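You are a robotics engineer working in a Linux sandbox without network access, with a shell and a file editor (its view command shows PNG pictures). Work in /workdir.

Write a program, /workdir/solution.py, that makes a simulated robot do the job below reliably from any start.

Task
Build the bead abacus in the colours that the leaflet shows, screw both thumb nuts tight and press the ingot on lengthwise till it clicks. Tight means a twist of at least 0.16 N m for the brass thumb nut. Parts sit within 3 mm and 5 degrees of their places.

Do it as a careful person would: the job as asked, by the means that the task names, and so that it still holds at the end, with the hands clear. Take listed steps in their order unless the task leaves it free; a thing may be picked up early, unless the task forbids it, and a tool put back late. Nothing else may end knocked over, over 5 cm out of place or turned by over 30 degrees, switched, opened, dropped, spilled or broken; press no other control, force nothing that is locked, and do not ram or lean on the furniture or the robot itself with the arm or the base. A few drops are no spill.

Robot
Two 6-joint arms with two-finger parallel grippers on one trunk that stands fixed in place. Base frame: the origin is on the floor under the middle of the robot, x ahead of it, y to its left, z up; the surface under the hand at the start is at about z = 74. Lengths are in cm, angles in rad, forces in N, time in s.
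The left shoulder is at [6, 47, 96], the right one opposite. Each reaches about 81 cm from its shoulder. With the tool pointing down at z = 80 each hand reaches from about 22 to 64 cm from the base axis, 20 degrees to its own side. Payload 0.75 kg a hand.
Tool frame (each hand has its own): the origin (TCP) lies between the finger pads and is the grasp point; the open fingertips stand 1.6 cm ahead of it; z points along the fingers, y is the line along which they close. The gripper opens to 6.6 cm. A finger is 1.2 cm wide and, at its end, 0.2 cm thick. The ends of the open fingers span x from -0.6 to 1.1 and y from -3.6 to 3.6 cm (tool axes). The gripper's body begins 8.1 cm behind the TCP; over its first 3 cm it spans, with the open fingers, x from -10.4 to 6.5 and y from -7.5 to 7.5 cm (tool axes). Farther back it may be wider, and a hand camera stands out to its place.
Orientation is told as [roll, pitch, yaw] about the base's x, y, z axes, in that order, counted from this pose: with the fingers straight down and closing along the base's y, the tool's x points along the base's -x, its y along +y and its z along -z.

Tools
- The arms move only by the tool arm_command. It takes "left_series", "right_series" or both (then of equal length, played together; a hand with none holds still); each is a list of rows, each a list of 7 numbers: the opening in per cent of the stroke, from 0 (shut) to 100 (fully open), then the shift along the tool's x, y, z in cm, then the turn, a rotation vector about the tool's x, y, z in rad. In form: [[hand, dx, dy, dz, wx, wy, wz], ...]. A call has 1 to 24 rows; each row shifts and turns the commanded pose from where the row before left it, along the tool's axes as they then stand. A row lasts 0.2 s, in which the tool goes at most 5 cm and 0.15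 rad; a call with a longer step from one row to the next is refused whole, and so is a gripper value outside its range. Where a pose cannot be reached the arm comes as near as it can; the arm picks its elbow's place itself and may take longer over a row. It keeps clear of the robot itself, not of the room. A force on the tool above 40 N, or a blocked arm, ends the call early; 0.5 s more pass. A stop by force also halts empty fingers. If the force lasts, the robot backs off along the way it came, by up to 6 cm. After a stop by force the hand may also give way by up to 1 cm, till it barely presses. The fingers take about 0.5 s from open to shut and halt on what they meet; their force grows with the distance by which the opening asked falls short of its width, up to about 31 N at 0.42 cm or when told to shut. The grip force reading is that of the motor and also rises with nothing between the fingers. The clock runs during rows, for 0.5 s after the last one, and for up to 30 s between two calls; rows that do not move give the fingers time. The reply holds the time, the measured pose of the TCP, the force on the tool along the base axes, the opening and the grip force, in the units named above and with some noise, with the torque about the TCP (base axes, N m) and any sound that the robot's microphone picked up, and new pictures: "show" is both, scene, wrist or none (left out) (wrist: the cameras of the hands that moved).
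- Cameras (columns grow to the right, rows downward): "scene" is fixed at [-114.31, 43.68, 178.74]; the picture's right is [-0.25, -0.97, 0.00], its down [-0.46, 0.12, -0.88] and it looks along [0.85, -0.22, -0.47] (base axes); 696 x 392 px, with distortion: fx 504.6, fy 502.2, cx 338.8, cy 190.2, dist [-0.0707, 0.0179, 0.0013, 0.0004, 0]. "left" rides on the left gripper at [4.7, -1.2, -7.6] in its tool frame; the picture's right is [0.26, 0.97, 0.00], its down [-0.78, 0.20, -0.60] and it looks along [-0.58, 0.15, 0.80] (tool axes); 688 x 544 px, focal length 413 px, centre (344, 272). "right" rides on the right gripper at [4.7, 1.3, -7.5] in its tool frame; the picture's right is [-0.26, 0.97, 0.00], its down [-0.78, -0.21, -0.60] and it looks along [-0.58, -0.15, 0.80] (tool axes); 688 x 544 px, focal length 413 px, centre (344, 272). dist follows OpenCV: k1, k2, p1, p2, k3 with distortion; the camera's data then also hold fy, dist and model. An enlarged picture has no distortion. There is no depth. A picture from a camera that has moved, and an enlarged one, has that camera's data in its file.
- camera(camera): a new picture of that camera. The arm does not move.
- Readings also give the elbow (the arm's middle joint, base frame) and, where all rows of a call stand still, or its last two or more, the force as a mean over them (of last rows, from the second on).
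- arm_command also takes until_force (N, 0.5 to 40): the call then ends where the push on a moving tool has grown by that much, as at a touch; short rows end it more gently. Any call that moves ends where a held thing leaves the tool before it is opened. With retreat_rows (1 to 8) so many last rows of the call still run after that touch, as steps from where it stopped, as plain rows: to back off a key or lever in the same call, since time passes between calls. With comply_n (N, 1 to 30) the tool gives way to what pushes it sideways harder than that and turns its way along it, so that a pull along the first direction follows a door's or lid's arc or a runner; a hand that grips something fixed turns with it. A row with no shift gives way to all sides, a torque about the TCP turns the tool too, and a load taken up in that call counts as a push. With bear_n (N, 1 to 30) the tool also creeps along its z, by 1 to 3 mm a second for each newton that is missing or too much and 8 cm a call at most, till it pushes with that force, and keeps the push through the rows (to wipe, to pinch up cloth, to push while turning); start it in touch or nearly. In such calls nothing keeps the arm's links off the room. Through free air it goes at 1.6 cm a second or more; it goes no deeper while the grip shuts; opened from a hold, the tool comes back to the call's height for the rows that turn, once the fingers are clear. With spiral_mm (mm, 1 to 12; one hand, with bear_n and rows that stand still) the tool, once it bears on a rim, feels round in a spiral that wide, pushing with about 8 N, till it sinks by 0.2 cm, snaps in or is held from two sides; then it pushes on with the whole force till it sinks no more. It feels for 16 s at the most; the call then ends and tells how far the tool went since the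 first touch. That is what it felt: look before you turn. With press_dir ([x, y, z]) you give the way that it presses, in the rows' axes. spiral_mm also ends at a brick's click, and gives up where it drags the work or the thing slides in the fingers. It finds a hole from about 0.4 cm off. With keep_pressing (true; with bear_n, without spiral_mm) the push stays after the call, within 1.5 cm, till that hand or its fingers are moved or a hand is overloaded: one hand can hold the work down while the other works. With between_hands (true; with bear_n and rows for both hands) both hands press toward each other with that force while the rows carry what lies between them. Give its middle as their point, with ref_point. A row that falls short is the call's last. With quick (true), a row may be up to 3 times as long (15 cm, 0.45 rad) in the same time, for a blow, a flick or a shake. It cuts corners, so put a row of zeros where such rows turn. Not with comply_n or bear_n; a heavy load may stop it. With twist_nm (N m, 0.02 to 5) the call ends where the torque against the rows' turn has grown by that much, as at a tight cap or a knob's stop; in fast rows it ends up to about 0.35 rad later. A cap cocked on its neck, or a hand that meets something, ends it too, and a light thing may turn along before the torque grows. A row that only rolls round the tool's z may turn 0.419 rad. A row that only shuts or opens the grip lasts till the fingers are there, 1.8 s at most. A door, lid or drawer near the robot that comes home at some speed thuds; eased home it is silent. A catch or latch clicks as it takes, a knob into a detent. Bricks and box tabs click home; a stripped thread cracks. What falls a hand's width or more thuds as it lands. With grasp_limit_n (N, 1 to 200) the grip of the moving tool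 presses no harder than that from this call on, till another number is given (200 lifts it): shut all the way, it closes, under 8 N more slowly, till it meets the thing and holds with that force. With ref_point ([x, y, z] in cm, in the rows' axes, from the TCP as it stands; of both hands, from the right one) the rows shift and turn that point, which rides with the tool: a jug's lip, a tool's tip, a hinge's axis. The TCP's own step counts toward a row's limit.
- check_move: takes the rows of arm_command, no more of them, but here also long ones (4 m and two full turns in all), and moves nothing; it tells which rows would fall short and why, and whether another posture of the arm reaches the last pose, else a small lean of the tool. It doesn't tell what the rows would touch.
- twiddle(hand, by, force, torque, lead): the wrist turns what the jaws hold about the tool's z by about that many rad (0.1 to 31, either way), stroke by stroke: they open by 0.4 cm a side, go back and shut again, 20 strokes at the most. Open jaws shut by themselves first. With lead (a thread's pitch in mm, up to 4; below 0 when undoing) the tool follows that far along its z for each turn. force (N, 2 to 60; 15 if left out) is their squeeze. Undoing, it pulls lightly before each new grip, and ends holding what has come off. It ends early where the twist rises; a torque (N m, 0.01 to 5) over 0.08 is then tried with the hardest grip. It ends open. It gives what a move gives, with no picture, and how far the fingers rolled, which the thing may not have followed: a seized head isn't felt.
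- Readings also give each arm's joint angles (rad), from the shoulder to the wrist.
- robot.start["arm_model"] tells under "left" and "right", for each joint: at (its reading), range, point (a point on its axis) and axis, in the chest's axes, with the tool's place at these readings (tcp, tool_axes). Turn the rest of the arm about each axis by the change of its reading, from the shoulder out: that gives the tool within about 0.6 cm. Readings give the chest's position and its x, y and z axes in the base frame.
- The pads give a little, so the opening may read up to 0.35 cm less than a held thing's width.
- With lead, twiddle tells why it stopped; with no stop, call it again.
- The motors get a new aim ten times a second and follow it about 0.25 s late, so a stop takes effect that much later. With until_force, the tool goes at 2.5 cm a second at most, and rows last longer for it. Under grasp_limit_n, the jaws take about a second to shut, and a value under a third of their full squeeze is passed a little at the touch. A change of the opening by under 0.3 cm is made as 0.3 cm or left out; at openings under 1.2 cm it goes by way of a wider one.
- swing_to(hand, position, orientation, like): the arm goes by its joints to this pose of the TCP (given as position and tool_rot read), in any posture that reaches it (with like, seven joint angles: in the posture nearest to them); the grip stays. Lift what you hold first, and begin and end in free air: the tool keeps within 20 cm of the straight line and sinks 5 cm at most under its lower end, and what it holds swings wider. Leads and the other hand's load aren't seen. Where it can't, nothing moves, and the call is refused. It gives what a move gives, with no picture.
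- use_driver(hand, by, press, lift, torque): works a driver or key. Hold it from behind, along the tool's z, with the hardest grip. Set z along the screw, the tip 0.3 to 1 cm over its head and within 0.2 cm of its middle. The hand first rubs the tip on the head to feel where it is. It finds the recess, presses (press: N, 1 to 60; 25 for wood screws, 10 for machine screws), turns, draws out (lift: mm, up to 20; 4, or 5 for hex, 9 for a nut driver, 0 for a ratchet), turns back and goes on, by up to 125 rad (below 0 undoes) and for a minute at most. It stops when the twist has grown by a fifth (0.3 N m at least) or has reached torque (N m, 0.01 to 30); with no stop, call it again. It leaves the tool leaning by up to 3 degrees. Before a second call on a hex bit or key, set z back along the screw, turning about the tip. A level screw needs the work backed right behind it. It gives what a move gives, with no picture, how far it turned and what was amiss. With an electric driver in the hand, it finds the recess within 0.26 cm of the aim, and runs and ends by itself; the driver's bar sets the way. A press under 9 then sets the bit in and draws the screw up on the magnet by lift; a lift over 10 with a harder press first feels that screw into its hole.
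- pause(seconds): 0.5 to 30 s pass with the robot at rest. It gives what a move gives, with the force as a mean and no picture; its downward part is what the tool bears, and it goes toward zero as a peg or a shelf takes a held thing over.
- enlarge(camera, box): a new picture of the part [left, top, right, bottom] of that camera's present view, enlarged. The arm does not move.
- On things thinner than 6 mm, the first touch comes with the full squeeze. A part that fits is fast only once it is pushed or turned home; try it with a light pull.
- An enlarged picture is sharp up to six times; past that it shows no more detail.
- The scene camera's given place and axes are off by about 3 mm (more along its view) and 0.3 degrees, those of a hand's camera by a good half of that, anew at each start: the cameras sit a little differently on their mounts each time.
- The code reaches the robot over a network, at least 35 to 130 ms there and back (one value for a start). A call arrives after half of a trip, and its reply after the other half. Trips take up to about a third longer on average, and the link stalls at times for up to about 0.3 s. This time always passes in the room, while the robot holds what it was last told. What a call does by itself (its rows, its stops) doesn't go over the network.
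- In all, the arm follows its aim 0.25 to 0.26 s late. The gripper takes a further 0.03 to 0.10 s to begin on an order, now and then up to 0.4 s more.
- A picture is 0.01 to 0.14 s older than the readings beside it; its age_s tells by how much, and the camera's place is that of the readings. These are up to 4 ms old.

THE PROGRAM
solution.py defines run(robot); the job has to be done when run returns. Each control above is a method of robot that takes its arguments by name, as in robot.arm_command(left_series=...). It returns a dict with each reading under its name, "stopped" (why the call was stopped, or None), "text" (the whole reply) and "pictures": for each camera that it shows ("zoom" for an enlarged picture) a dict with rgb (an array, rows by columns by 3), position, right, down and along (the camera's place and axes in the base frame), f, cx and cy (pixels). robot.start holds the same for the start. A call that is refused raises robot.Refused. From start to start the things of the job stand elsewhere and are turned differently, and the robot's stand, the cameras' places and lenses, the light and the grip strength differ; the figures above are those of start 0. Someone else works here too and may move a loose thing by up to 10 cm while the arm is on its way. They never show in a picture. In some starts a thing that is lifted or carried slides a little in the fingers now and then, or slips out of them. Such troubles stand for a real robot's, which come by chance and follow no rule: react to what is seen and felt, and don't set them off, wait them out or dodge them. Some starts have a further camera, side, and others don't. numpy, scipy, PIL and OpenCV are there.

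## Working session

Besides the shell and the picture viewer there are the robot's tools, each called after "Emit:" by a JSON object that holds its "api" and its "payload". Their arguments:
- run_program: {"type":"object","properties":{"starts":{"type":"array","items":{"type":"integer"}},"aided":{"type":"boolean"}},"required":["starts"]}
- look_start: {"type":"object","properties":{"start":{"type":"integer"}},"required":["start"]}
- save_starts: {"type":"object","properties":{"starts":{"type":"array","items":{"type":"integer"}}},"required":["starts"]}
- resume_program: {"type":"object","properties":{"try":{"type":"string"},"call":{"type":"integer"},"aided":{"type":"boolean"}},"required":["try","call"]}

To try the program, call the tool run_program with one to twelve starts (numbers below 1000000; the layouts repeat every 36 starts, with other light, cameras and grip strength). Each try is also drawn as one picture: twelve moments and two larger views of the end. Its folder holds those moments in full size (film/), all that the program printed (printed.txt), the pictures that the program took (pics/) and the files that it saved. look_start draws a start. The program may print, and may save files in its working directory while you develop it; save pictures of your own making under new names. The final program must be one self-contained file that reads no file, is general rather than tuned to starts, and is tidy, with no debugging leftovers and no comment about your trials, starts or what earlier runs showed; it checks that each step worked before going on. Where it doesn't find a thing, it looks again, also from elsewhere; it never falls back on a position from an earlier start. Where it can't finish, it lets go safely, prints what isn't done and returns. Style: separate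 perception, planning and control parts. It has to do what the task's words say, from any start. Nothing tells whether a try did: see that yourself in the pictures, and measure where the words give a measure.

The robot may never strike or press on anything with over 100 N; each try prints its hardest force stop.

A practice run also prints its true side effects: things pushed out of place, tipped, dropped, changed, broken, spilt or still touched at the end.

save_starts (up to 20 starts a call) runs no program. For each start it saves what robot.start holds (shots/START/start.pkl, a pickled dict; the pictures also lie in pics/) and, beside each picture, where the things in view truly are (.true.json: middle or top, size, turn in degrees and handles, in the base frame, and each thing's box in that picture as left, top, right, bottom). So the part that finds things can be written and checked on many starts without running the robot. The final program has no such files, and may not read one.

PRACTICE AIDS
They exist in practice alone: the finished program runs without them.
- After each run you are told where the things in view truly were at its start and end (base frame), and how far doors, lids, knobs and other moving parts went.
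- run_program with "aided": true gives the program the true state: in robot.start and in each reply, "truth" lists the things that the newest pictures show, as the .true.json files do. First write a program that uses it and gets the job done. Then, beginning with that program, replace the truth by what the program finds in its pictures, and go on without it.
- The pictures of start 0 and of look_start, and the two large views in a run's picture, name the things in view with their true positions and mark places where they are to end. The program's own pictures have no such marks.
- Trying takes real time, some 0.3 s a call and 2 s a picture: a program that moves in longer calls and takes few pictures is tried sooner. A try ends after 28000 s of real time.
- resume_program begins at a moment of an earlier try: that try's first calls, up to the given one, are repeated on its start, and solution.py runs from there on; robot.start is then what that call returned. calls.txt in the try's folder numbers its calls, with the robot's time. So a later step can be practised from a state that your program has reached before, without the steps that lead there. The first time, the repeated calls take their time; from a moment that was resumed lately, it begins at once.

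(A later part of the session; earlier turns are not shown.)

View /workdir/tmp/end_037.png

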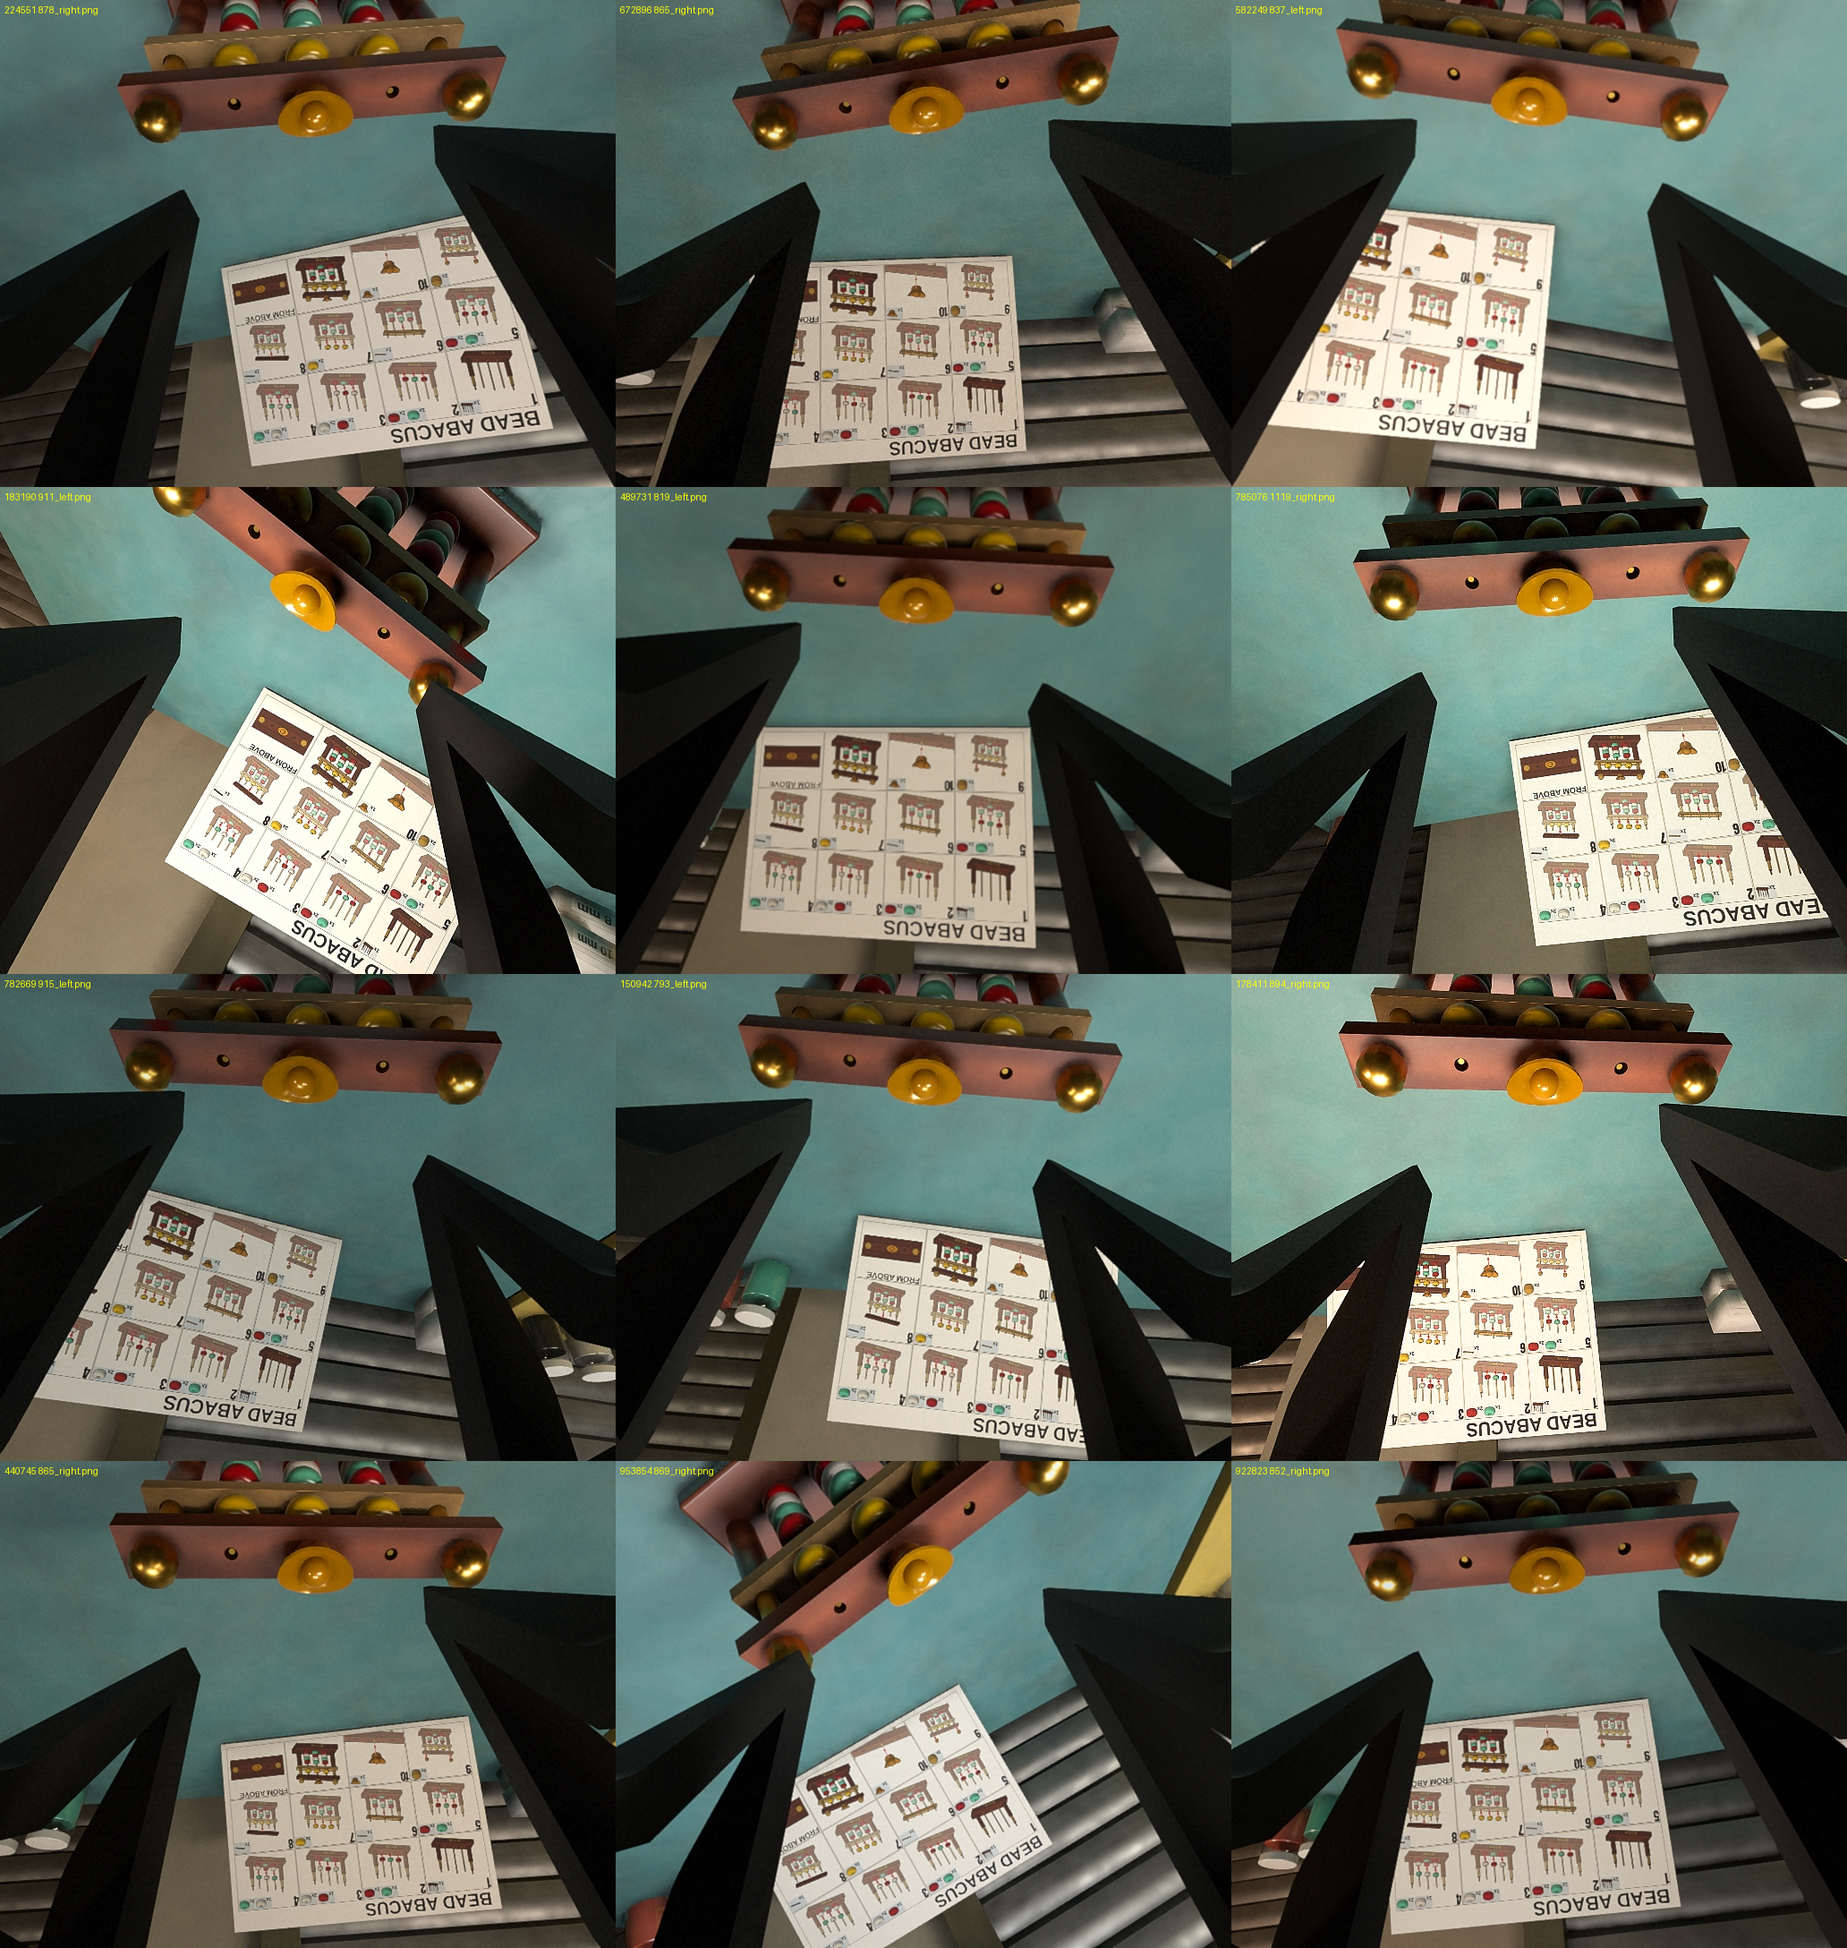

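View /workdir/runs/037_start785076/film.png

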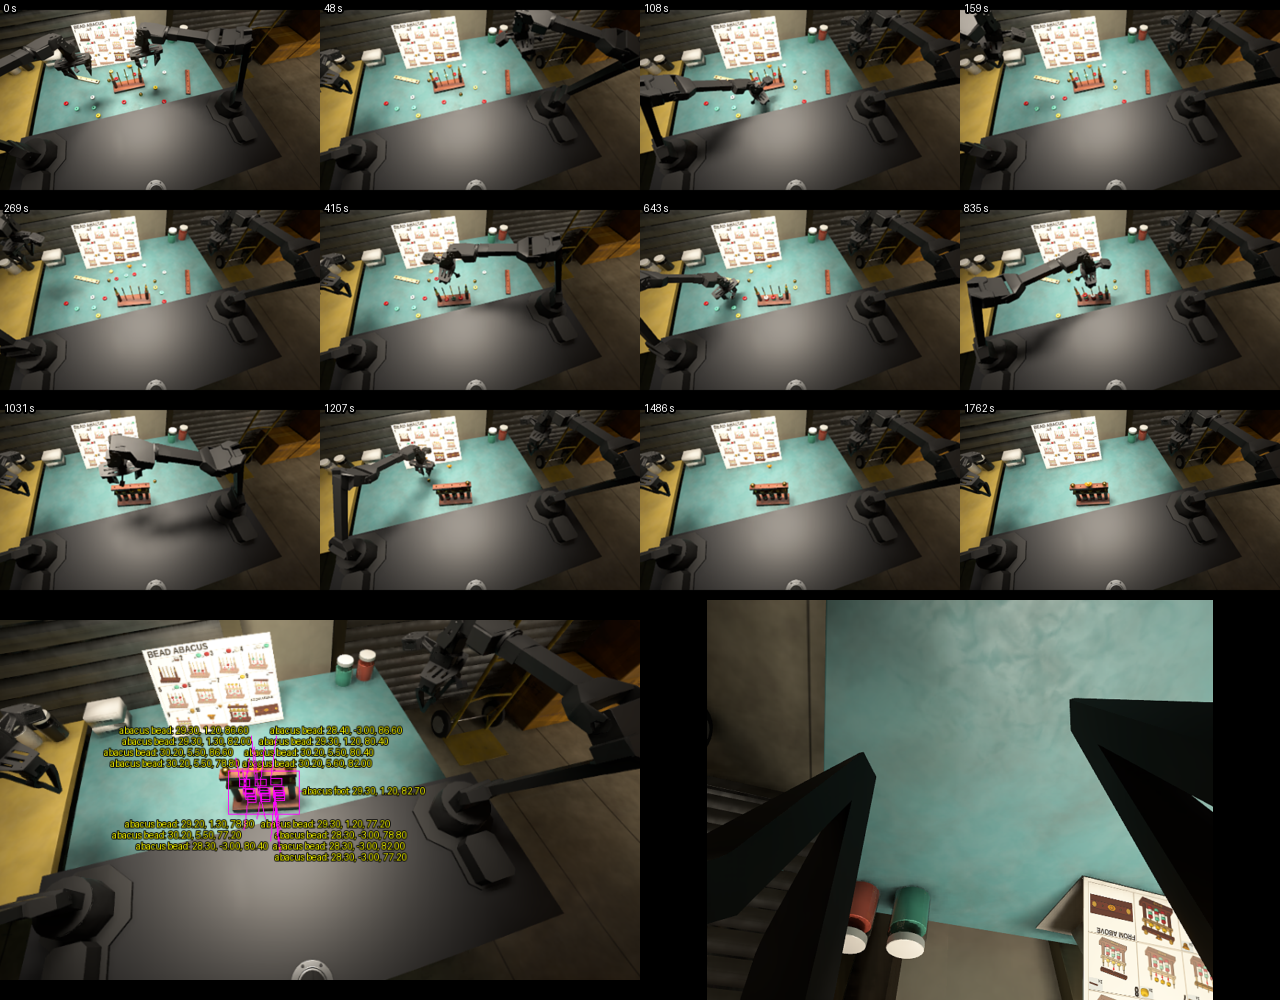

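```bash
cd /workdir && wc -l src/*.py && cat src/j_job.py
```

```text
    19 src/a_head.py
   128 src/b_geometry.py
   125 src/c_shapes.py
   178 src/d_view.py
   173 src/e_finding.py
   163 src/f_scene.py
   112 src/f_seen_close.py
   535 src/g_planning.py
   243 src/h_arm.py
   369 src/i_hand.py
   204 src/j_job.py
  2249 total
# ---------------------------------------------------------------- the job

TABLE = 74.0
KIT_SIZE = 20           # loose parts: fifteen beads, beam, rail, two nuts and the ingot
PATIENCE = 6            # attempts in a row that may get no further
UNUSABLE_DATA = (ValueError, IndexError, ArithmeticError, cv2.error)    # raised by a hopeless picture
STEP_NAMES = ["the first row of beads", "the second row of beads", "the third row of beads",
              "the fourth row of beads", "the beam", "the upper row of beads", "the top rail",
              "the thumb nuts", "the ingot"]


class Job:
    def __init__(self, robot):
        self.arms = [Arm(robot, side) for side in ("left", "right")]
        self.arms[0].partner, self.arms[1].partner = self.arms[::-1]
        self.busy = None            # the one arm that isn't parked
        self.scene = None
        self.steps = None
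        self.steps_done = 0
        self.rounds = 0
        self.calibrated = False

    def hand(self, arm):
        """This arm's hand, with the other one out of its way."""
        if self.busy is not arm:
            self.park()
        self.busy = arm
        return Hand(arm, self.scene)

    def park(self):
        if arm := self.busy:
            Hand(arm, self.scene).park()
            self.busy = None

    def look(self, marks, facings, distances, bodies, tried):
        """A view of the marks from a place that hasn't been tried."""
        arms = sorted(self.arms, key=lambda arm: arm is not self.busy)
        plan = plan_look(arms, self.scene, marks, facings, distances, bodies, tried)
        if plan is None:
            raise Setback("there is no place to look from")
        arm, tool = plan
        hand = self.hand(arm)
        arm.opening = FULL_OPENING
        hand.travel(tool)
        view = arm.view()
        tried.append(view.eye)
        return view

    # taking stock

    def take_round(self):
        """Pictures of the whole table, as (arm, picture, joint readings)."""
        shots = []
        for arm in self.arms:
            arm.opening = FULL_OPENING
            arm.swing(station(arm, *PARKED))
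        for arm in self.arms:
            for tool in round_of_views(arm, self.rounds):
                arm.move(tool, speed=1.0)
                shots.append((arm, *arm.snapshot()))
            arm.move(station(arm, *PARKED), speed=1.0)
        self.rounds += 1
        return shots

    def calibrate(self, shots):
        for arm in self.arms:
            arm.mount = camera_mount([picture for a, picture, _ in shots if a is arm], arm.told_mount)
        offsets = calibrate([(arm.model, arm.mount, q, arm.view_of(picture, q))
                             for arm, picture, q in shots], TABLE)
        for arm in self.arms if offsets else ():
            arm.offsets = offsets[arm.model]
        self.calibrated = offsets is not None

    def survey(self):
        """Finds all things afresh; looks again from elsewhere while any is missing."""
        self.park()
        shots, known = [], self.scene
        for _ in range(2):
            shots += self.take_round()
            if not self.calibrated:
                self.calibrate(shots)
            views = [arm.view_of(picture, q) for arm, picture, q in shots]
            leaflet = known.leaflet if self.steps else find_leaflet(views, TABLE)
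            foot = find_foot(views, TABLE)
            if not self.calibrated or leaflet is None or foot is None:
                continue
            self.scene = Scene(views, TABLE, leaflet, foot, known)
            if len(self.scene.parts) + len(self.scene.mounted) >= KIT_SIZE:
                break
        if self.scene is known:
            raise Setback("the kit and its leaflet aren't to be seen")

    def read_steps(self):
        """Reads the leaflet, till all rows are clear and agree with the beads on the table."""
        scene, sights, tried = self.scene, [], []
        unread, beads = BEAD_STEPS, Counter(part.kind for part in scene.parts if part.kind in COLOURS)
        for _ in range(6):
            marks = on_sheet(scene.leaflet, np.vstack([unread + [side, 0] for side in (-5, 0, 4)]))
            view = self.look(marks, [(scene.leaflet @ SHEET)[:3, 2]], (32, 40),
                             [(scene.shape_of(scene.foot), scene.foot.pose)], tried)
            if (leaflet := locate_leaflet(view, scene.leaflet)) is not None:
                sights.append((view, leaflet))
                scene.leaflet = upright(*leaflet[:2, 3], scene.table, yaw_of(leaflet))
            rows = read_leaflet(sights)
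            if all(rows) and not beads - Counter(sum(rows, ())):
                self.steps = steps_for(rows)
                return
            unread = BEAD_STEPS if all(rows) else BEAD_STEPS[[row is None for row in rows]]
        raise Setback("the leaflet can't be read")

    def inspect(self, slots):
        """The poses in the foot of the parts that show on these slots' pins, from one side or another."""
        scene, seen, tried = self.scene, {}, []
        for _ in range(3):
            unsure = [slot for slot in slots if slot not in seen or not is_seated(slot, seen[slot])]
            if not unsure:
                break
            foot = scene.foot.pose
            marks = np.vstack([apply(foot @ slot.pose, rectangle(*SIZE[slot.kind]) * [0.6, 0.6, 1])
                               for slot in unsure])
            facings = [foot[:3, :3] @ [0, side * 0.7, 0.7] for side in (-1, 1)]
            view = self.look(marks, facings, (20, 27), [(scene.shape_of(scene.foot, slots), foot)], tried)
            foot = locate_foot(view, scene, foot)
            if foot is not None:
                scene.place_foot(foot)
                found = {slot: locate_mounted(view, scene, foot, slot) for slot in unsure}
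                seen.update({slot: T for slot, T in found.items() if T is not None})
        return seen

    # building

    def planner(self):
        return Planner(self.arms, self.scene, sum(self.steps, []))

    def take_up(self, step):
        """Finds out whether parts that are missing from the table have got onto their pins."""
        scene = self.scene
        missing = (Counter(slot.kind for slot in self.planner().slots)
                   - Counter(ON_EDGE.get(part.kind, part.kind) for part in scene.parts))
        slots = [slot for slot in step if slot not in scene.mounted and slot.kind in missing]
        for slot, seen in self.inspect(slots).items():
            if slot.kind in FASTENED and (task := self.planner().plan_regrip(slot, seen)):
                self.hand(task.arm).refasten(task)
                self.inspect([slot])
            elif slot.kind not in FASTENED and is_seated(slot, seen):
                scene.mounted.append(slot)

    def build_step(self, step):
        for _ in range(25):
            if all(slot in self.scene.mounted for slot in step):
                break
            task = self.planner().next_task(step, self.busy)
            if task is None:
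                raise Setback("a part is missing or out of reach")
            self.hand(task.arm).perform(task)
            if task.part is self.scene.foot or task.part.kind in ON_EDGE:
                self.survey()
            elif task.slot and task.slot.kind == "nut":
                self.inspect([task.slot])
        seen = self.inspect(step)
        amiss = [slot for slot in step if slot not in seen or not is_seated(slot, seen[slot])]
        if amiss:
            self.scene.mounted[:] = [slot for slot in self.scene.mounted if slot not in amiss]
            raise Setback("not all parts show in their places")

    def stand_clear(self):
        """Lets go of whatever is in the hand, and parks the arm."""
        if self.busy:
            hand = Hand(self.busy, self.scene)
            hand.let_go(room=0.8 * (self.busy.opening == 0))
            hand.rise(LIFT)
        self.park()

    @property
    def progress(self):
        return self.steps_done + (len(self.scene.mounted) if self.scene else 0)

    def attempt(self):
        """Takes stock and builds on from where the work stands."""
        self.stand_clear()
        self.survey()
        if self.steps is None:
            self.read_steps()
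        for step in self.steps[self.steps_done:]:
            self.take_up(step)
            self.build_step(step)
            self.steps_done += 1
        self.park()


def run(robot):
    job, furthest, patience = Job(robot), 0, PATIENCE
    while patience:
        try:
            job.attempt()
            print("The abacus is built.")
            return
        except (Setback, *UNUSABLE_DATA) as setback:
            print("Setback:", setback)
        patience = PATIENCE if job.progress > furthest else patience - 1
        furthest = max(furthest, job.progress)
    with suppress(Setback, *UNUSABLE_DATA):
        job.stand_clear()
    print("Not done:", ", ".join(STEP_NAMES[job.steps_done:]) or "parking the arms")
```

```bash
cd /workdir && cat dev/unlogged.py; cat tmp/scn.py; sed -n 1,3p runs/037_start785076/calls.txt | cut -c1-200
```

```text
"""dev: rebuild calibrated views from the pictures of a try that kept no log"""
import sys,glob,os,json,pickle; sys.path.insert(0,'/workdir/dev')
from load import *
class R: pass
def picture(f):
    p=json.load(open(f[:-4]+'.json')); p['rgb']=cv2.imread(f)[...,::-1].copy(); return p
def setup(S,d):
    s=d.split('start')[-1]; r=R(); r.start=pickle.load(open(f'/workdir/shots/{s}/start.pkl','rb'))
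    job=S.Job(r); arms={a.side:a for a in job.arms}
    files=sorted(glob.glob(d+'/pics/*_left.png')+glob.glob(d+'/pics/*_right.png'),key=lambda f:int(os.path.basename(f).split('_')[0]))
    files=[f for f in files if int(os.path.basename(f).split('_')[0])>0]
    def shot(f):
        a=arms[f[:-4].split('_')[-1]]; p=picture(f)
        return a,p,a.model.inverse(S.camera_frame(p)@S.inv(a.told_mount))
    job.calibrate([shot(f) for f in files[:12]])
    def view(f,width=6.6):
        if not os.path.exists(f): f=f'{d}/pics/{f}.png'
        a,p,q=shot(f); a.reply=dict(a.reply,**{a.side+'_gripper_width':width}); return a.view_of(p,q),a.model.forward(q+a.offsets),a
    return job,view,files
"""dev: rebuild the Scene of the last n survey pictures up to a picture number"""
import sys; sys.path.insert(0,'/workdir/dev')
from unlogged import *
def survey(S,d,first,n=12,mounted=None):
    job,view,files=setup(S,d)
    fs=[f for f in files if int(os.path.basename(f).split('_')[0])>=first][:n]
    views=[view(f)[0] for f in fs]
    v0=[view(f)[0] for f in files[:12]]
    leaflet=S.find_leaflet(v0,74.0); foot=S.find_foot(views,74.0)
    job.steps=S.steps_for([('red','green','red'),('white','red','white'),('green','white','green'),('red','green','red'),('yellow',)*3])
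    class K: pass
    k=K(); k.mounted=sum(job.steps,[])[:mounted or 0]; k.misses=[]; k.foot=foot
    job.scene=S.Scene(views,74.0,leaflet,foot,k)
    return job,views,fs
if __name__=='__main__':
    S=load(files=['snap/final_v2.py']) if len(sys.argv)<6 else load()
    job,views,fs=survey(S,sys.argv[1],int(sys.argv[2]),int(sys.argv[3]),int(sys.argv[4]))
    sc=job.scene; print('foot',sc.foot.xy,np.degrees(S.yaw_of(sc.foot.pose)),'leaflet',sc.leaflet[:2,3],np.degrees(S.yaw_of(sc.leaflet)))
    for p in sc.parts: print(p.kind,p.xy,'%.0f'%np.degrees(S.yaw_of(p.pose)))
    im=np.zeros(sc.to_edge.shape+(3,),np.uint8); im[sc.to_edge>0]=(90,90,60); im[sc.to_clutter[3.0]==0]=(0,200,255); im[sc.to_clutter[14.0]==0]=(0,0,255)
    for p in [sc.foot]+sc.parts: im[p.gap(S.Plan.XY)<0]=(255,255,255)
    cv2.imwrite('tmp/scn.png',cv2.resize(im[::-1,::-1],None,fx=2,fy=2,interpolation=0))
1 1.6 s swing_to
2 3.4 s swing_to
3 6.1 s arm_command
```

```bash
cd /workdir && cat src/g_planning.py
```

```text
# ---------------------------------------------------------------- planning: room to move


def hand_balls(sign, opening):
    """Balls (x, y, z, radius) that enclose a hand with a little to spare, in its tool frame."""
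    balls = [(x, y, -9.3, 2.2) for x in (-1.9, 1.9) for y in np.linspace(-6.1, 6.1, 6)]
    balls += [(5.3, -1.3 * sign, -8.4, 2.2), (4.0, 0, -11.5, 2.6)]
    balls += [(x, 0, -12.6, 3.5) for x in (-9, -6, -3)] + [(0, 0, z, 4.2) for z in (-13.5, -17, -20)]
    for z in (1.3, 0.6, -0.3, -1.4, -2.8, -4.4, -6.2):
        half_width, half_thick = 0.7 + 0.28 * (1.6 - z), 0.12 + 0.17 * (1.6 - z)
        balls += [(i * (half_width - half_thick), j * (opening / 2 + half_thick), z, half_thick + 0.15)
                  for i in (-1, 0, 1) for j in (-1, 1)]
    return np.array(balls)


def part_balls(kind, held):
    """The same for a part with the pose `held` in the tool frame."""
    length, width, height = SIZE[kind]
    radius = min(width / 2, 1.5)
    centres = grid(*(np.linspace(radius - size / 2, size / 2 - radius, int(size / 2))
                     for size in (length, width)), [height / 2])
    if kind == "foot":
        centres = np.vstack([centres, grid(RODS + POSTS, [0], [5, 8, 11, 14, 16.5])])
    return np.insert(apply(held, centres), 3, radius, axis=1)


def forearm_points(elbow, wrist):
    return wrist[..., None, :] + np.linspace(0.15, 0.75, 4)[:, None] * (elbow - wrist)[..., None, :]


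def swept_rings(model, q):
    """The room, with some to spare, of an arm whose upright hand turns: (centre, reach, radius)."""
    elbow, wrist, tool = model.links(q)
    rings = {(z, round(np.hypot(x, y), 1), radius) for x, y, z, radius in hand_balls(1, 4.0)}
    return ([(tool[:3, 3] - z * UP, reach, radius + 1.5) for z, reach, radius in rings]
            + [(point, 0.0, 5.5) for point in forearm_points(elbow, wrist)])


DECK_EDGE = 17.6         # the robot's own deck overhangs the table up to this x


class Room:
    """What an arm has to keep clear of: upright prisms, rings, the leaflet and strange things."""
    OWN_BODY = [(upright(0, 0, 78), (2 * DECK_EDGE, 130, 5.5), 0.0),
                (upright(6, 47, 0), (17, 17, 100), 8.5), (upright(6, -47, 0), (17, 17, 100), 8.5)]

    def __init__(self, scene, without=None, foot=None, girth=0.0, rings=()):
        """`foot` puts the foot elsewhere; a `girth` boxes in all that is to be built on it."""
        self.scene, self.rings = scene, rings
        self.foot = foot = scene.foot.pose if foot is None else foot
        parts = [part for part in scene.parts if part is not without]
        self.prisms = list(self.OWN_BODY)
        if without is not scene.foot:
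            parts += [Part("foot", foot)] + [Part(p.kind, foot @ p.pose) for p in scene.mounted]
            pins = [(x, 0.3, top) for x, top in PIN_TOP.items()]
            pins += [(x, *step) for x in POSTS for step in ((1.05, BEAM_SEAT), (0.62, RAIL_SEAT))]
            self.prisms += [(foot @ upright(x, 0, 0), (2 * radius, 2 * radius, top), radius)
                            for x, radius, top in pins]
        if girth:
            self.prisms.append((foot, (2 * POSTS[1] + girth + 1, girth, PIN_TOP[0]), 0.0))
        self.prisms += [(part.pose, SIZE[part.kind], corner_of(part.kind)) for part in parts]

    def clearance(self, model, q, balls, over_table=False):
        """The least gap, up to 3 cm, that the hand and forearm leave at each row of angles."""
        elbow, wrist, tool = model.links(q)
        points = np.concatenate([apply(tool, balls[:, :3]), forearm_points(elbow, wrist)], 1)
        radii = np.append(balls[:, 3], [4.0] * 4)
        gap = (apply(inv(self.scene.leaflet), points) @ LEAFLET.planes[:, :3].T
               + LEAFLET.planes[:, 3]).max(-1) - 0.7
        height = points[..., 2] - self.scene.table
        cells = Plan.cell(points[..., :2])
        for top, distance in self.scene.to_clutter.items():
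            gap = np.minimum(gap, np.hypot(distance[cells], np.maximum(height - top, 0)))
        if over_table:
            gap = np.minimum(gap, height)
        for centre, reach, radius in self.rings:
            aside = np.maximum(norm(points[..., :2] - centre[:2], axis=-1) - reach, 0)
            gap = np.minimum(gap, np.hypot(aside, points[..., 2] - centre[2]) - radius)
        for T, size, corner in self.prisms:
            past = np.maximum(np.abs(points[..., 2] - T[2, 3] - size[2] / 2) - size[2] / 2, 0)
            near = past < radii + 3
            aside = outline_gap(points[near][:, :2], T, size, corner)
            gap[near] = np.minimum(gap[near], np.hypot(np.maximum(aside, 0), past[near]))
        return np.minimum((gap - radii).min(1), 3.0)

    def strain(self, model, tools, balls, want=1.2):
        """A cost for each series of tool poses: endless if one is out of reach or collides.

        A series that begins where something has gone wrong before costs more.
        """
        q = model.inverse(tools)
        cost = np.full(tools.shape[:-3], np.inf)
        usable = model.comfortable(q).all(-1)
        if usable.any():
            q = q[usable]
            gap = self.clearance(model, q.reshape(-1, 6), balls).reshape(q.shape[:2]).min(1)
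            awkward = ((q[..., 3] / 0.8) ** 2 + (q[..., 5] / 2.6) ** 4
                       + 300 * np.maximum(q[..., 1] - 1.12, 0) ** 2
                       + 10 * np.maximum(0.95 - q[..., 2], 0) ** 2
                       + 5 * np.maximum(0.7 - q[..., 4], 0) ** 2).max(1)
            cost[usable] = np.where(gap > 0, awkward + 4 * np.maximum(1 - gap / want, 0) ** 2, np.inf)
        for miss in self.scene.misses:
            off = inv(miss) @ tools[..., 0, :, :]
            alike = off[..., 0, 0] * (norm(off[..., :3, 3], axis=-1) < 2)
            cost += 4 * (alike > 0.8) + 2 * (alike > 0.997)
        return cost

    def route(self, model, start, goal, balls):
        """The shortest clear way by a few via points, as joint angles; None if there is none."""
        def drawn_back(q, heights, pulls):
            T = model.forward(q)
            inward = np.append((model.shoulder - T[:3, 3])[:2], 0)
            shifts = [UP * (z - T[2, 3]) + inward / norm(inward) * pull
                      for z, pull in product(heights, pulls) if z > T[2, 3] + 1]
            found = model.inverse(shifted(T, np.reshape(shifts, (-1, 3))))
            return [[via] for via in found if model.comfortable(via) and abs(via[5] - q[5]) < 1]

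        def raised(q):
            """The shoulder alone lifts the hand, which leans it but is never out of reach."""
            return [[q - lift * np.eye(6)[1]] for lift in (0.15, 0.3, 0.45, 0.6)]

        def length(way):
            return sum(np.abs((b - a) * [50, 50, 35, 25, 25, 15]).max() + 4 for a, b in zip(way, way[1:]))

        def is_clear(a, b, spare):
            """Near its ends a way may be as narrow as these are; elsewhere it has room to spare."""
            key = a.tobytes() + b.tobytes()
            if key not in known:
                q = np.linspace(a, b, int(length([a, b]) / 1.5))
                known[key] = model.forward(q)[:, :3, 3], self.clearance(model, q, balls, True)
            places, gaps = known[key]
            allowed = [gap - 0.3 + spare * norm(places - end, axis=1) / 13 for gap, end in ends]
            return (gaps >= np.minimum(np.minimum(*allowed), spare)).all()

        both = np.array([start, goal])
        ends = list(zip(self.clearance(model, both, balls, True), model.forward(both)[:, :3, 3]))
        heights, known = self.scene.table + np.array([8, 14, 21, 25, 30]), {}
        first, last = ([[]] + drawn_back(q, heights, (0, 5, 12)) for q in both)
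        middle = [[]] + drawn_back((start + goal) / 2, heights[2:], (0, 10, 20))
        choices = (first, middle, last), (first + raised(start), middle, last + raised(goal))
        for spare, vias in product((2.0, 1.2, 0.6), choices):
            for way in sorted(([start, *a, *b, *c, goal] for a, b, c in product(*vias)), key=length):
                if all(is_clear(a, b, spare) for a, b in zip(way, way[1:])):
                    return way[1:]
        return None


# ---------------------------------------------------------------- planning: grasps and moves

TURNS = rad(np.arange(0, 360, 15))
LOOK_BACK = 6.0                 # how far the hand stands back from a part to look at it
LIFT = 4.0                      # how far a part is lifted before it is carried
GIRTH, SAFE_GIRTH = 3.0, 4.2    # the abacus's thickness, and that with room for a misplaced foot
PAD_MIDDLE = 0.3                # along the tool's x; round things are held most surely there
STROKE = (-2.8, 2.6)            # the wrist's roll at the start and the end of a stroke on a nut
TOPPLE = rad(42)                # a bar that is let go with this lean falls flat
GRIP_HEIGHTS = {"nut": (0.9, 0.45), "ingot": (1.5, 0.9), "foot": (15.6, 14.5),    # of the grip, of the tips
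                **dict.fromkeys(ON_EDGE, (2.0, 1.4))}


def steps_for(rows):
    """The building steps, each a list of slots: parts with their poses in the foot's frame."""
    heights = [FOOT_SIZE[2] + 1.6 * level for level in range(4)] + [BEAM_SEAT + SIZE["beam"][2]]
    *lower, upper = ([Part(colour, upright(x, 0, z)) for colour, x in zip(row, RODS)]
                     for row, z in zip(rows, heights))
    return [*lower, [Part("beam", upright(0, 0, BEAM_SEAT))], upper,
            [Part("rail", upright(0, 0, RAIL_SEAT))],
            [Part("nut", upright(x, 0, RAIL_TOP)) for x in POSTS],
            [Part("ingot", upright(0, 0, RAIL_TOP))]]


def grip_width(kind):
    return 0.56 if kind == "foot" else SIZE[kind][1] - 0.1


def opening_for(kind):
    """How far the fingers open to go round a part."""
    return grip_width(kind) + (1.5 if kind in ROUND else 1.9)


def grasps(kind, tilts, offsets=(0,), skews=(0,), across=0.0):
    """Ways to hold a part: its poses in the tool frame as it lies and once gripped, and costs.

    The grip is `offsets` along the part from its middle, and `across` the pads from the tool's axis.
    """
    height, tips = GRIP_HEIGHTS.get(kind, (0.9, 0.3))
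    tilt, offset, skew = grid(rad(tilts), offsets, rad(skews)).T
    along = 1.6 + (tips - height + 0.6 * np.abs(np.sin(tilt)) - across * np.sin(tilt)) / np.cos(tilt)
    on_pads = pose(np.outer(along, [0, 0, 1]) + [across, 0, 0])
    lying, gripped = (on_pads @ inv(pose(np.outer(offset, [1, 0, 0]) + UP * height, tool_axes(yaw, tilt)))
                      for yaw in (skew, skew * (kind not in BARS)))
    liked = rad(15) if kind in COLOURS else 0.0
    askew = (skew != 0) & (kind != "foot")
    return lying, gripped, ((tilt - liked) / 0.5) ** 2 + (offset / 4) ** 2 + 5.0 * askew


def toppling_holds(kind):
    """Grasps of a bar on edge, which count it as gripped in the place that it will fall over into."""
    lying, _, cost = grasps(kind, (-15, 0, 10, 20, 28, 35), (-7.5, -4, 0, 4, 7.5))
    _, thickness, height = SIZE[kind]
    falls = [pose([0, side * height / 2, 0.1], about(0, side * TOPPLE)) @ pose([0, side * thickness / 2, 0])
             for side in (-1, 1)]
    gripped = np.vstack([lying @ inv(fall) for fall in falls])
    balls = np.vstack([hand_balls(sign, opening_for(kind)) for sign in (-1, 1)])
    lowest = (apply(inv(gripped), balls[:, :3])[..., 2] - balls[:, 3]).min(1)
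    return np.vstack([lying, lying]), gripped, np.where(lowest > -0.1, np.tile(cost, 2), np.inf)


def holds(kind, for_fitting):
    """The grasps for a job. Just to move a part, the hand may lean more and grip it off its middle."""
    if kind in ON_EDGE and not for_fitting:
        return toppling_holds(kind)
    if for_fitting and kind in COLOURS:
        return grasps(kind, (-15, 0, 10, 20, 30), across=PAD_MIDDLE)
    if for_fitting:
        return grasps(kind, (0, 10) if kind == "rail" else (0,))
    return grasps(kind, (-35, -25, -15, 0, 10, 20, 28, 35, 41, 46, 50),
                  (-7.5, -4, 0, 4, 7.5) if kind in BARS else (0,),
                  (0,) if kind in ROUND else range(0, 180, 15) if kind == "foot" else (-18, 0, 18),
                  across=PAD_MIDDLE * (kind in SMALL))


def tool_poses(kind, T, held):
    """The tool's poses with a part at T: by hold, and by the turns that leave the part alike."""
    turns = TURNS if kind in ROUND else np.array([0, np.pi])
    return T @ pose(R=about(2, turns)) @ inv(held)[:, None]


def backed_off(tool, distance):
    return shifted(tool, -distance * tool[..., :3, 2])


def lifted(tool):
    """Where the tool takes a part from the table: up, and out from under the deck."""
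    return shifted(tool, LIFT * UP + np.maximum(DECK_EDGE + 4 - tool[..., :1, 3], 0) * [1, 0, 0])


def tip_of(slot):
    """The height in the foot of the first pin that a part meets on the way to this slot."""
    return PIN_TOP[slot.pose[0, 3]]


def release_height(slot):
    """The height in the foot at which a part's underside is when it is left to itself."""
    return tip_of(slot) - 1.4 if slot.kind in COLOURS else slot.pose[2, 3] + 0.2


def over_pin(slot, foot, height, tool, held):
    """The tool pose, turned like `tool`, that has the held part at this height on the slot's pin."""
    yaw = yaw_of(inv(foot) @ tool @ held)
    yaw -= 0.0 if slot.kind in ROUND else wrap(yaw, np.pi)
    return foot @ upright(slot.pose[0, 3], 0, height, yaw) @ inv(held)


def cheapest(tools, cost):
    """For each hold the best turn: its tool pose and its cost."""
    best = cost.argmin(1)
    return tools[np.arange(len(best)), best], cost.min(1)


def picks(arm, part, held, room):
    """For each hold the tool pose in which to pick a part up or set it down, and its cost."""
    tools = tool_poses(part.kind, part.pose, held)
    way = [backed_off(tools, d) for d in (0, 1.5, 3.5, LOOK_BACK)] + [lifted(tools)]
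    balls = hand_balls(arm.sign, opening_for(part.kind))
    return cheapest(tools, room.strain(arm.model, np.stack(way, -3), balls))


def fittings(arm, slot, held, room):
    """For each hold the tool pose with the part's underside at its pin's tip, and its cost.

    For a nut the camera should see the abacus from the side, and the wrist have room to turn.
    """
    tools = tool_poses(slot.kind, room.foot @ upright(slot.pose[0, 3], 0, tip_of(slot)), held)
    way = [shifted(tools, UP * dz) for dz in (0, 3.5, release_height(slot) - tip_of(slot))]
    balls = hand_balls(arm.sign, grip_width(slot.kind) + 0.8)
    cost = room.strain(arm.model, np.stack(way, -3), balls, want=0.7)
    if slot.kind == "nut":
        rolled = np.nan_to_num(arm.model.inverse(tools)[..., 5] * arm.model.signs[5])
        cost += 8 * (tools[..., :3, 0] @ room.foot[:3, 0]) ** 2 + 10 * np.maximum(rolled - 0.8, 0) ** 2
    return cheapest(tools, cost)


def steadying(arm, room):
    """The tool pose in which to hold the rail's end, clear of the other hand's rings, and its cost."""
    held = grasps("rail", (-40, -33, -26, -19, 19, 26, 33, 40), (-8.5, 8.5))[0]
    tools, cost = picks(arm, Part("rail", room.foot @ upright(0, 0, RAIL_SEAT)), held, room)
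    return tools[cost.argmin()], cost.min()


@dataclass
class Task:
    """Pick a part with this tool pose, then fit it in `slot`, or let go at `drop` to have it at `goal`."""
    cost: float
    arm: object
    part: Part
    tool: np.ndarray
    slot: Part = None
    drop: np.ndarray = None
    goal: np.ndarray = None


def cheapest_task(tasks):
    return min((task for task in tasks if task.cost < np.inf), key=lambda task: task.cost, default=None)


class Planner:
    """Decides which arm takes which part next, and where it puts it."""

    def __init__(self, arms, scene, slots):
        self.arms, self.scene = arms, scene
        self.slots = [slot for slot in slots if slot not in scene.mounted]

    def fittings(self, arm, slot, foot):
        """An arm's tool poses and costs for a slot; for a nut, the other has to steady the abacus."""
        held, _, cost = holds(slot.kind, for_fitting=True)
        tools, end = fittings(arm, slot, held, Room(self.scene, foot=foot))
        if slot.kind == "nut" and end[0] < np.inf:
            rings = swept_rings(arm.model, arm.model.inverse(shifted(tools[0], -0.5 * UP)))
            end += steadying(arm.partner, Room(self.scene, foot=foot, rings=rings))[1]
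        return tools, cost + end

    def plan_fitting(self, slots, parts, foot, busy=None, girth=0.0):
        """The easiest way to put one of the parts straight into one of the slots."""
        tasks = []
        for arm, kind in product(self.arms, dict.fromkeys(part.kind for part in parts)):
            held = holds(kind, for_fitting=True)[0]
            ends = [(slot, self.fittings(arm, slot, foot)[1]) for slot in slots if slot.kind == kind]
            for part in (part for part in parts if ends and part.kind == kind):
                tools, start = picks(arm, part, held, Room(self.scene, part, foot, girth))
                for slot, end in ends:
                    total = start + end + 2.0 * (arm is not busy)
                    tasks.append(Task(total.min(), arm, part, tools[total.argmin()], slot))
        return cheapest_task(tasks)

    def plan_regrip(self, slot, seen):
        """How to grip a part that stands on its pin with the pose `seen`, but isn't fastened."""
        part, tasks = Part(slot.kind, self.scene.foot.pose @ seen), []
        for arm in self.arms:
            (tool,), (cost,) = self.fittings(arm, slot, self.scene.foot.pose)
            tasks.append(Task(cost, arm, part, shifted(tool, UP * (seen[2, 3] - tip_of(slot))), slot))
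        return cheapest_task(tasks)

    def plan_carry(self, part, goals, is_useful=lambda goal: True):
        """A way to carry a part to one of the first goals that are any use."""
        lying, gripped, cost = holds(part.kind, for_fitting=False)
        room = Room(self.scene, without=part)
        starts = {arm: picks(arm, part, lying, Room(self.scene) if part.kind == "foot" else room)
                  for arm in self.arms}
        tasks = []
        for goal in goals:
            for arm, (tools, start) in starts.items():
                usable = np.flatnonzero(start < np.inf)
                if len(usable) and norm(goal[:2, 3] - arm.model.shoulder[:2]) < 74:
                    drops, end = picks(arm, Part(part.kind, goal), gripped[usable], room)
                    total = (cost + start)[usable] + end
                    best = total.argmin()
                    if total[best] < np.inf and is_useful(goal):
                        tasks.append(Task(total[best], arm, part, tools[usable[best]],
                                          drop=drops[best], goal=goal))
            if len(tasks) >= 8:
                break
        return cheapest_task(tasks)

    def fitters(self, slot, foot):
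        """The arms that can fill a slot with the foot at this pose, each with its cost per hold."""
        costs = {arm: self.fittings(arm, slot, foot)[1] for arm in self.arms}
        return {arm: cost for arm, cost in costs.items() if cost.min() < np.inf}

    def spots(self, part, arms, foot, away_from=()):
        """Free poses on the table within easy reach of one of the arms, nearest first."""
        scene = self.scene
        yaws = [0.0] if part.kind in ROUND else TURNS[:12:2]
        x, y, yaw = grid(np.arange(24, 56, 2.0), np.arange(-50, 51, 2.0), yaws).T
        poses = pose(np.stack([x, y, np.full_like(x, scene.table)], 1), about(2, yaw))
        points = apply(poses, np.insert(Part(part.kind, np.eye(4)).outline, 2, 0, axis=1))
        xy = points[..., :2]
        reach = np.min([norm(poses[:, :2, 3] - arm.model.shoulder[:2], axis=1) for arm in arms], 0)
        gaps = [other.gap(xy) - 2.0 for other in scene.parts if other is not part]
        gaps += [other.gap(xy) - 6.0 for other in away_from]
        if part is not scene.foot:
            gaps += [Part("foot", T).gap(xy) - 4.0 for T in (foot, scene.foot.pose)]
        gaps += [distance[Plan.cell(xy)] - 3.0 for distance in (scene.to_edge, *scene.to_clutter.values())]
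        gaps += [-apply(inv(scene.leaflet), points)[..., 1] - 5.0]
        way = norm(poses[:, :2, 3] - part.xy, axis=1)
        free = (np.min(gaps, (0, 2)) > 0) & (reach > 27) & (reach < 57) & (way > 2)
        return poses[free][(way + 0.8 * np.abs(reach - 42))[free].argsort()][:300]

    def plan_nearer(self, part, slots, foot, away_from=()):
        """A carry after which the part can go straight into one of the slots."""
        ends = {}
        for slot in (slot for slot in slots if slot.kind == part.kind):
            for arm, cost in self.fitters(slot, foot).items():
                ends[arm] = np.minimum(cost, ends.get(arm, np.inf))
        if not ends:
            return None
        held, room = holds(part.kind, for_fitting=True)[0], Room(self.scene, part, foot, SAFE_GIRTH + 0.6)

        def is_useful(goal):
            return any((picks(arm, Part(part.kind, goal), held, room)[1] + cost).min() < cost.min() + 4
                       for arm, cost in ends.items())

        return self.plan_carry(part, self.spots(part, ends, foot, away_from), is_useful)

    def plan_supply(self, slots, busy):
        """Fit a part if one lies right; else bring one to where it does, or make room round one."""
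        foot, parts = self.scene.foot.pose, self.scene.parts
        wanted = [part for part in parts if any(part.kind == slot.kind for slot in slots)]
        task = self.plan_fitting(slots, wanted, foot, busy)
        for part in wanted:
            task = task or self.plan_nearer(part, slots, foot)
        for part, other in product(wanted, parts):
            if other is not part and other.gap(part.outline).min() < 4:
                task = task or self.plan_nearer(other, self.slots, foot, away_from=[part])
        return task

    def serves(self, site):
        """Whether with the foot there either arm can fill each slot, and one at least those on top."""
        kinds = {(slot.kind not in COLOURS and slot.kind, slot.pose[0, 3]): slot for slot in self.slots}
        return all(len(self.fitters(slot, site)) > (slot.kind not in FASTENED) for slot in kinds.values())

    def in_the_way(self, site):
        """The parts that lie on a site, or so near that the foot would box them in."""
        gaps = {part: Part("foot", site).gap(part.outline).min() for part in self.scene.parts}
        margin, girth = (-np.inf, GIRTH) if site is self.scene.foot.pose else (1.5, SAFE_GIRTH)
        return [part for part in sorted(gaps, key=gaps.get) if gaps[part] < margin
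                or gaps[part] < 10 and not self.plan_fitting(self.slots, [part], site, girth=girth)]

    def sites(self):
        """Poses for the foot between the arms, first those where little has to be cleared away."""
        scene = self.scene

        def cost(site):
            foot = Part("foot", site)
            crowd = sum(np.clip(1.3 - foot.gap(part.outline).min() / 5, 0, 1) for part in scene.parts)
            return crowd + ((site[0, 3] - 29) / 3) ** 2 + (site[1, 3] / 2.5) ** 2

        def is_free(site):
            cells = Plan.cell(Part("foot", site).outline)
            return min(scene.to_edge[cells].min() - 2, scene.to_clutter[3.0][cells].min() - 1) > 0

        sites = [upright(x, y, scene.table, yaw)
                 for x, y, yaw in grid(np.arange(27, 39), [-2, 0, 2], rad([80, 90, 100]))]
        return filter(self.serves, [scene.foot.pose, *sorted(filter(is_free, sites), key=cost)])

    def plan_siting(self):
        """The next carry on the way to having the foot at a good site; None if there is none to do."""
        foot, stuck = self.scene.foot, []
        for site in islice(self.sites(), 10):
            blocking = self.in_the_way(site)
            if not blocking and site is foot.pose:
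                return None
            tasks = ((self.plan_nearer(part, self.slots, site) for part in blocking) if blocking
                     else [self.plan_carry(foot, [site])])
            if task := next(filter(None, tasks), None):
                return task
            stuck = stuck or [Part("foot", site), *blocking]
        return self.plan_carry(foot, self.spots(foot, self.arms, foot.pose, stuck))

    def next_task(self, step, busy):
        """What to do next for the slots of this step; None if nothing can be done."""
        slots, foot = [slot for slot in step if slot in self.slots], self.scene.foot.pose
        for bar in (part for part in self.scene.parts if part.kind in ON_EDGE):
            flat = Part(ON_EDGE[bar.kind], bar.pose)
            if task := self.plan_carry(bar, self.spots(flat, self.arms, foot)):
                return task
        if self.scene.mounted:
            return self.plan_supply(slots, busy) or self.plan_siting()
        return self.plan_siting() or self.plan_supply(slots, busy)


# ---------------------------------------------------------------- planning: where to look from

ROUND_OF_VIEWS = [(29, 16, 106, -8, -19, 6), (33, 38, 108, 19, -25, 34), (55, 30, 113, 106, -40, 15),
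                  (51, 45, 104, -75, -25, 25), (37, 39, 111, -105, -27, 1), (24, 36, 108, -72, -22, 0)]
PARKED = (30, 45, 104, -30, 0, 0)


def station(arm, x, y, z, heading, tilt, roll):
    """A tool pose of the left arm, given in cm and degrees, or its mirror image for the right."""
    return pose([x, arm.sign * y, z], tool_axes(*rad([arm.sign * heading, tilt, arm.sign * roll])))


def round_of_views(arm, count):
    """Poses that show the table on this arm's side; each further round looks from elsewhere."""
    change = [(0, 0, 0, 0, 0, 0), (1, -5, 1, 12, 4, -15), (-1, 3, 1, -12, 2, 20)][count % 3]
    tools = np.array([station(arm, *np.add(place, change)) for place in ROUND_OF_VIEWS])
    return tools[arm.model.comfortable(arm.model.inverse(tools))]


def shown(arm, tools, marks, in_hand):
    """For each tool pose, which marks are in the picture and not behind the shapes in the hand."""
    local = apply(inv(tools), marks).reshape(-1, 3)
    lens = Camera(arm.first_picture, arm.mount)
    visible = lens.inside(lens.project(local), 15) & ~lens.hidden(local, in_hand, margin=0.3)
    return visible.reshape(len(tools), -1)


def plan_look(arms, scene, marks, facings, distances, bodies, tried):
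    """An arm and its pose to see marks from about one of the directions, past the given bodies.

    It keeps away from the camera places that have been `tried`.
    """
    R = tool_axes(*grid(TURNS, rad(np.arange(-30, 61, 15)), rad([-45, 0, 45])).T)
    options = []
    for (rank, arm), distance in product(enumerate(arms), distances):
        sight = [-1.5, 0, 12] - arm.mount[:3, 3]
        sight = R @ sight / norm(sight)
        eyes = marks.mean(0) - distance * sight
        tools = pose(eyes - R @ arm.mount[:3, 3], R)
        visible = shown(arm, tools, marks, [(finger_shape(FULL_OPENING), np.eye(4))])
        cost = (Room(scene).strain(arm.model, tools[:, None], hand_balls(arm.sign, FULL_OPENING), want=3)
                + (np.arccos((-sight @ np.transpose(facings)).max(1) * 0.999) / 0.5) ** 2 + 1.5 * rank
                + sum(6 * np.exp(-(norm(eyes - eye, axis=1) / 12) ** 2) for eye in tried)
                + np.where(tools[:, 2, 3] < scene.table + 12, np.inf, 0))
        for k in (cost - 10 * visible.mean(1)).argsort()[:20]:
            clear = ~Camera(arm.first_picture, tools[k] @ arm.mount).hidden(marks, bodies)
            options.append((cost[k] - 10 * (visible[k] & clear).mean(), arm, tools[k]))
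    cost, arm, tool = min(options, key=lambda option: option[0])
    return (arm, tool) if cost < np.inf else None


def plan_sighting(arm, scene, slot, tool, held, tried):
    """A pose above the pins, turned like `tool`, in which they show past the held part."""
    shifts = grid([-4, -2, 0, 2], [-5, -3.5, -2, 0, 2, 3.5, 5], [2.0, 3.5, 5.0, 7.0])
    level = about(2, yaw_of(tool))
    tools = shifted(tool, shifts @ level.T + UP * (max(PIN_TOP.values()) - tip_of(slot)))
    marks = np.array([[x, 0, top - depth] for depth in (0, 2, 6) for x, top in PIN_TOP.items()])
    worth = np.repeat([2.0, 0.7, 0.7], len(PIN_TOP)) * (1 + 2 * (marks[:, 0] == slot.pose[0, 3]))
    marks = apply(scene.foot.pose, marks)
    in_hand = [(finger_shape(grip_width(slot.kind)), np.eye(4)), (SHAPES[slot.kind], held)]
    cost = (Room(scene).strain(arm.model, tools[:, None], hand_balls(arm.sign, grip_width(slot.kind)))
            + 0.5 * norm(shifts, axis=1) - shown(arm, tools, marks, in_hand) @ worth
            + sum(4 * np.exp(-(norm(tools[:, :3, 3] - T[:3, 3], axis=1) / 2) ** 2) for T in tried))
    return tools[cost.argmin()] if cost.min() < np.inf else None
```

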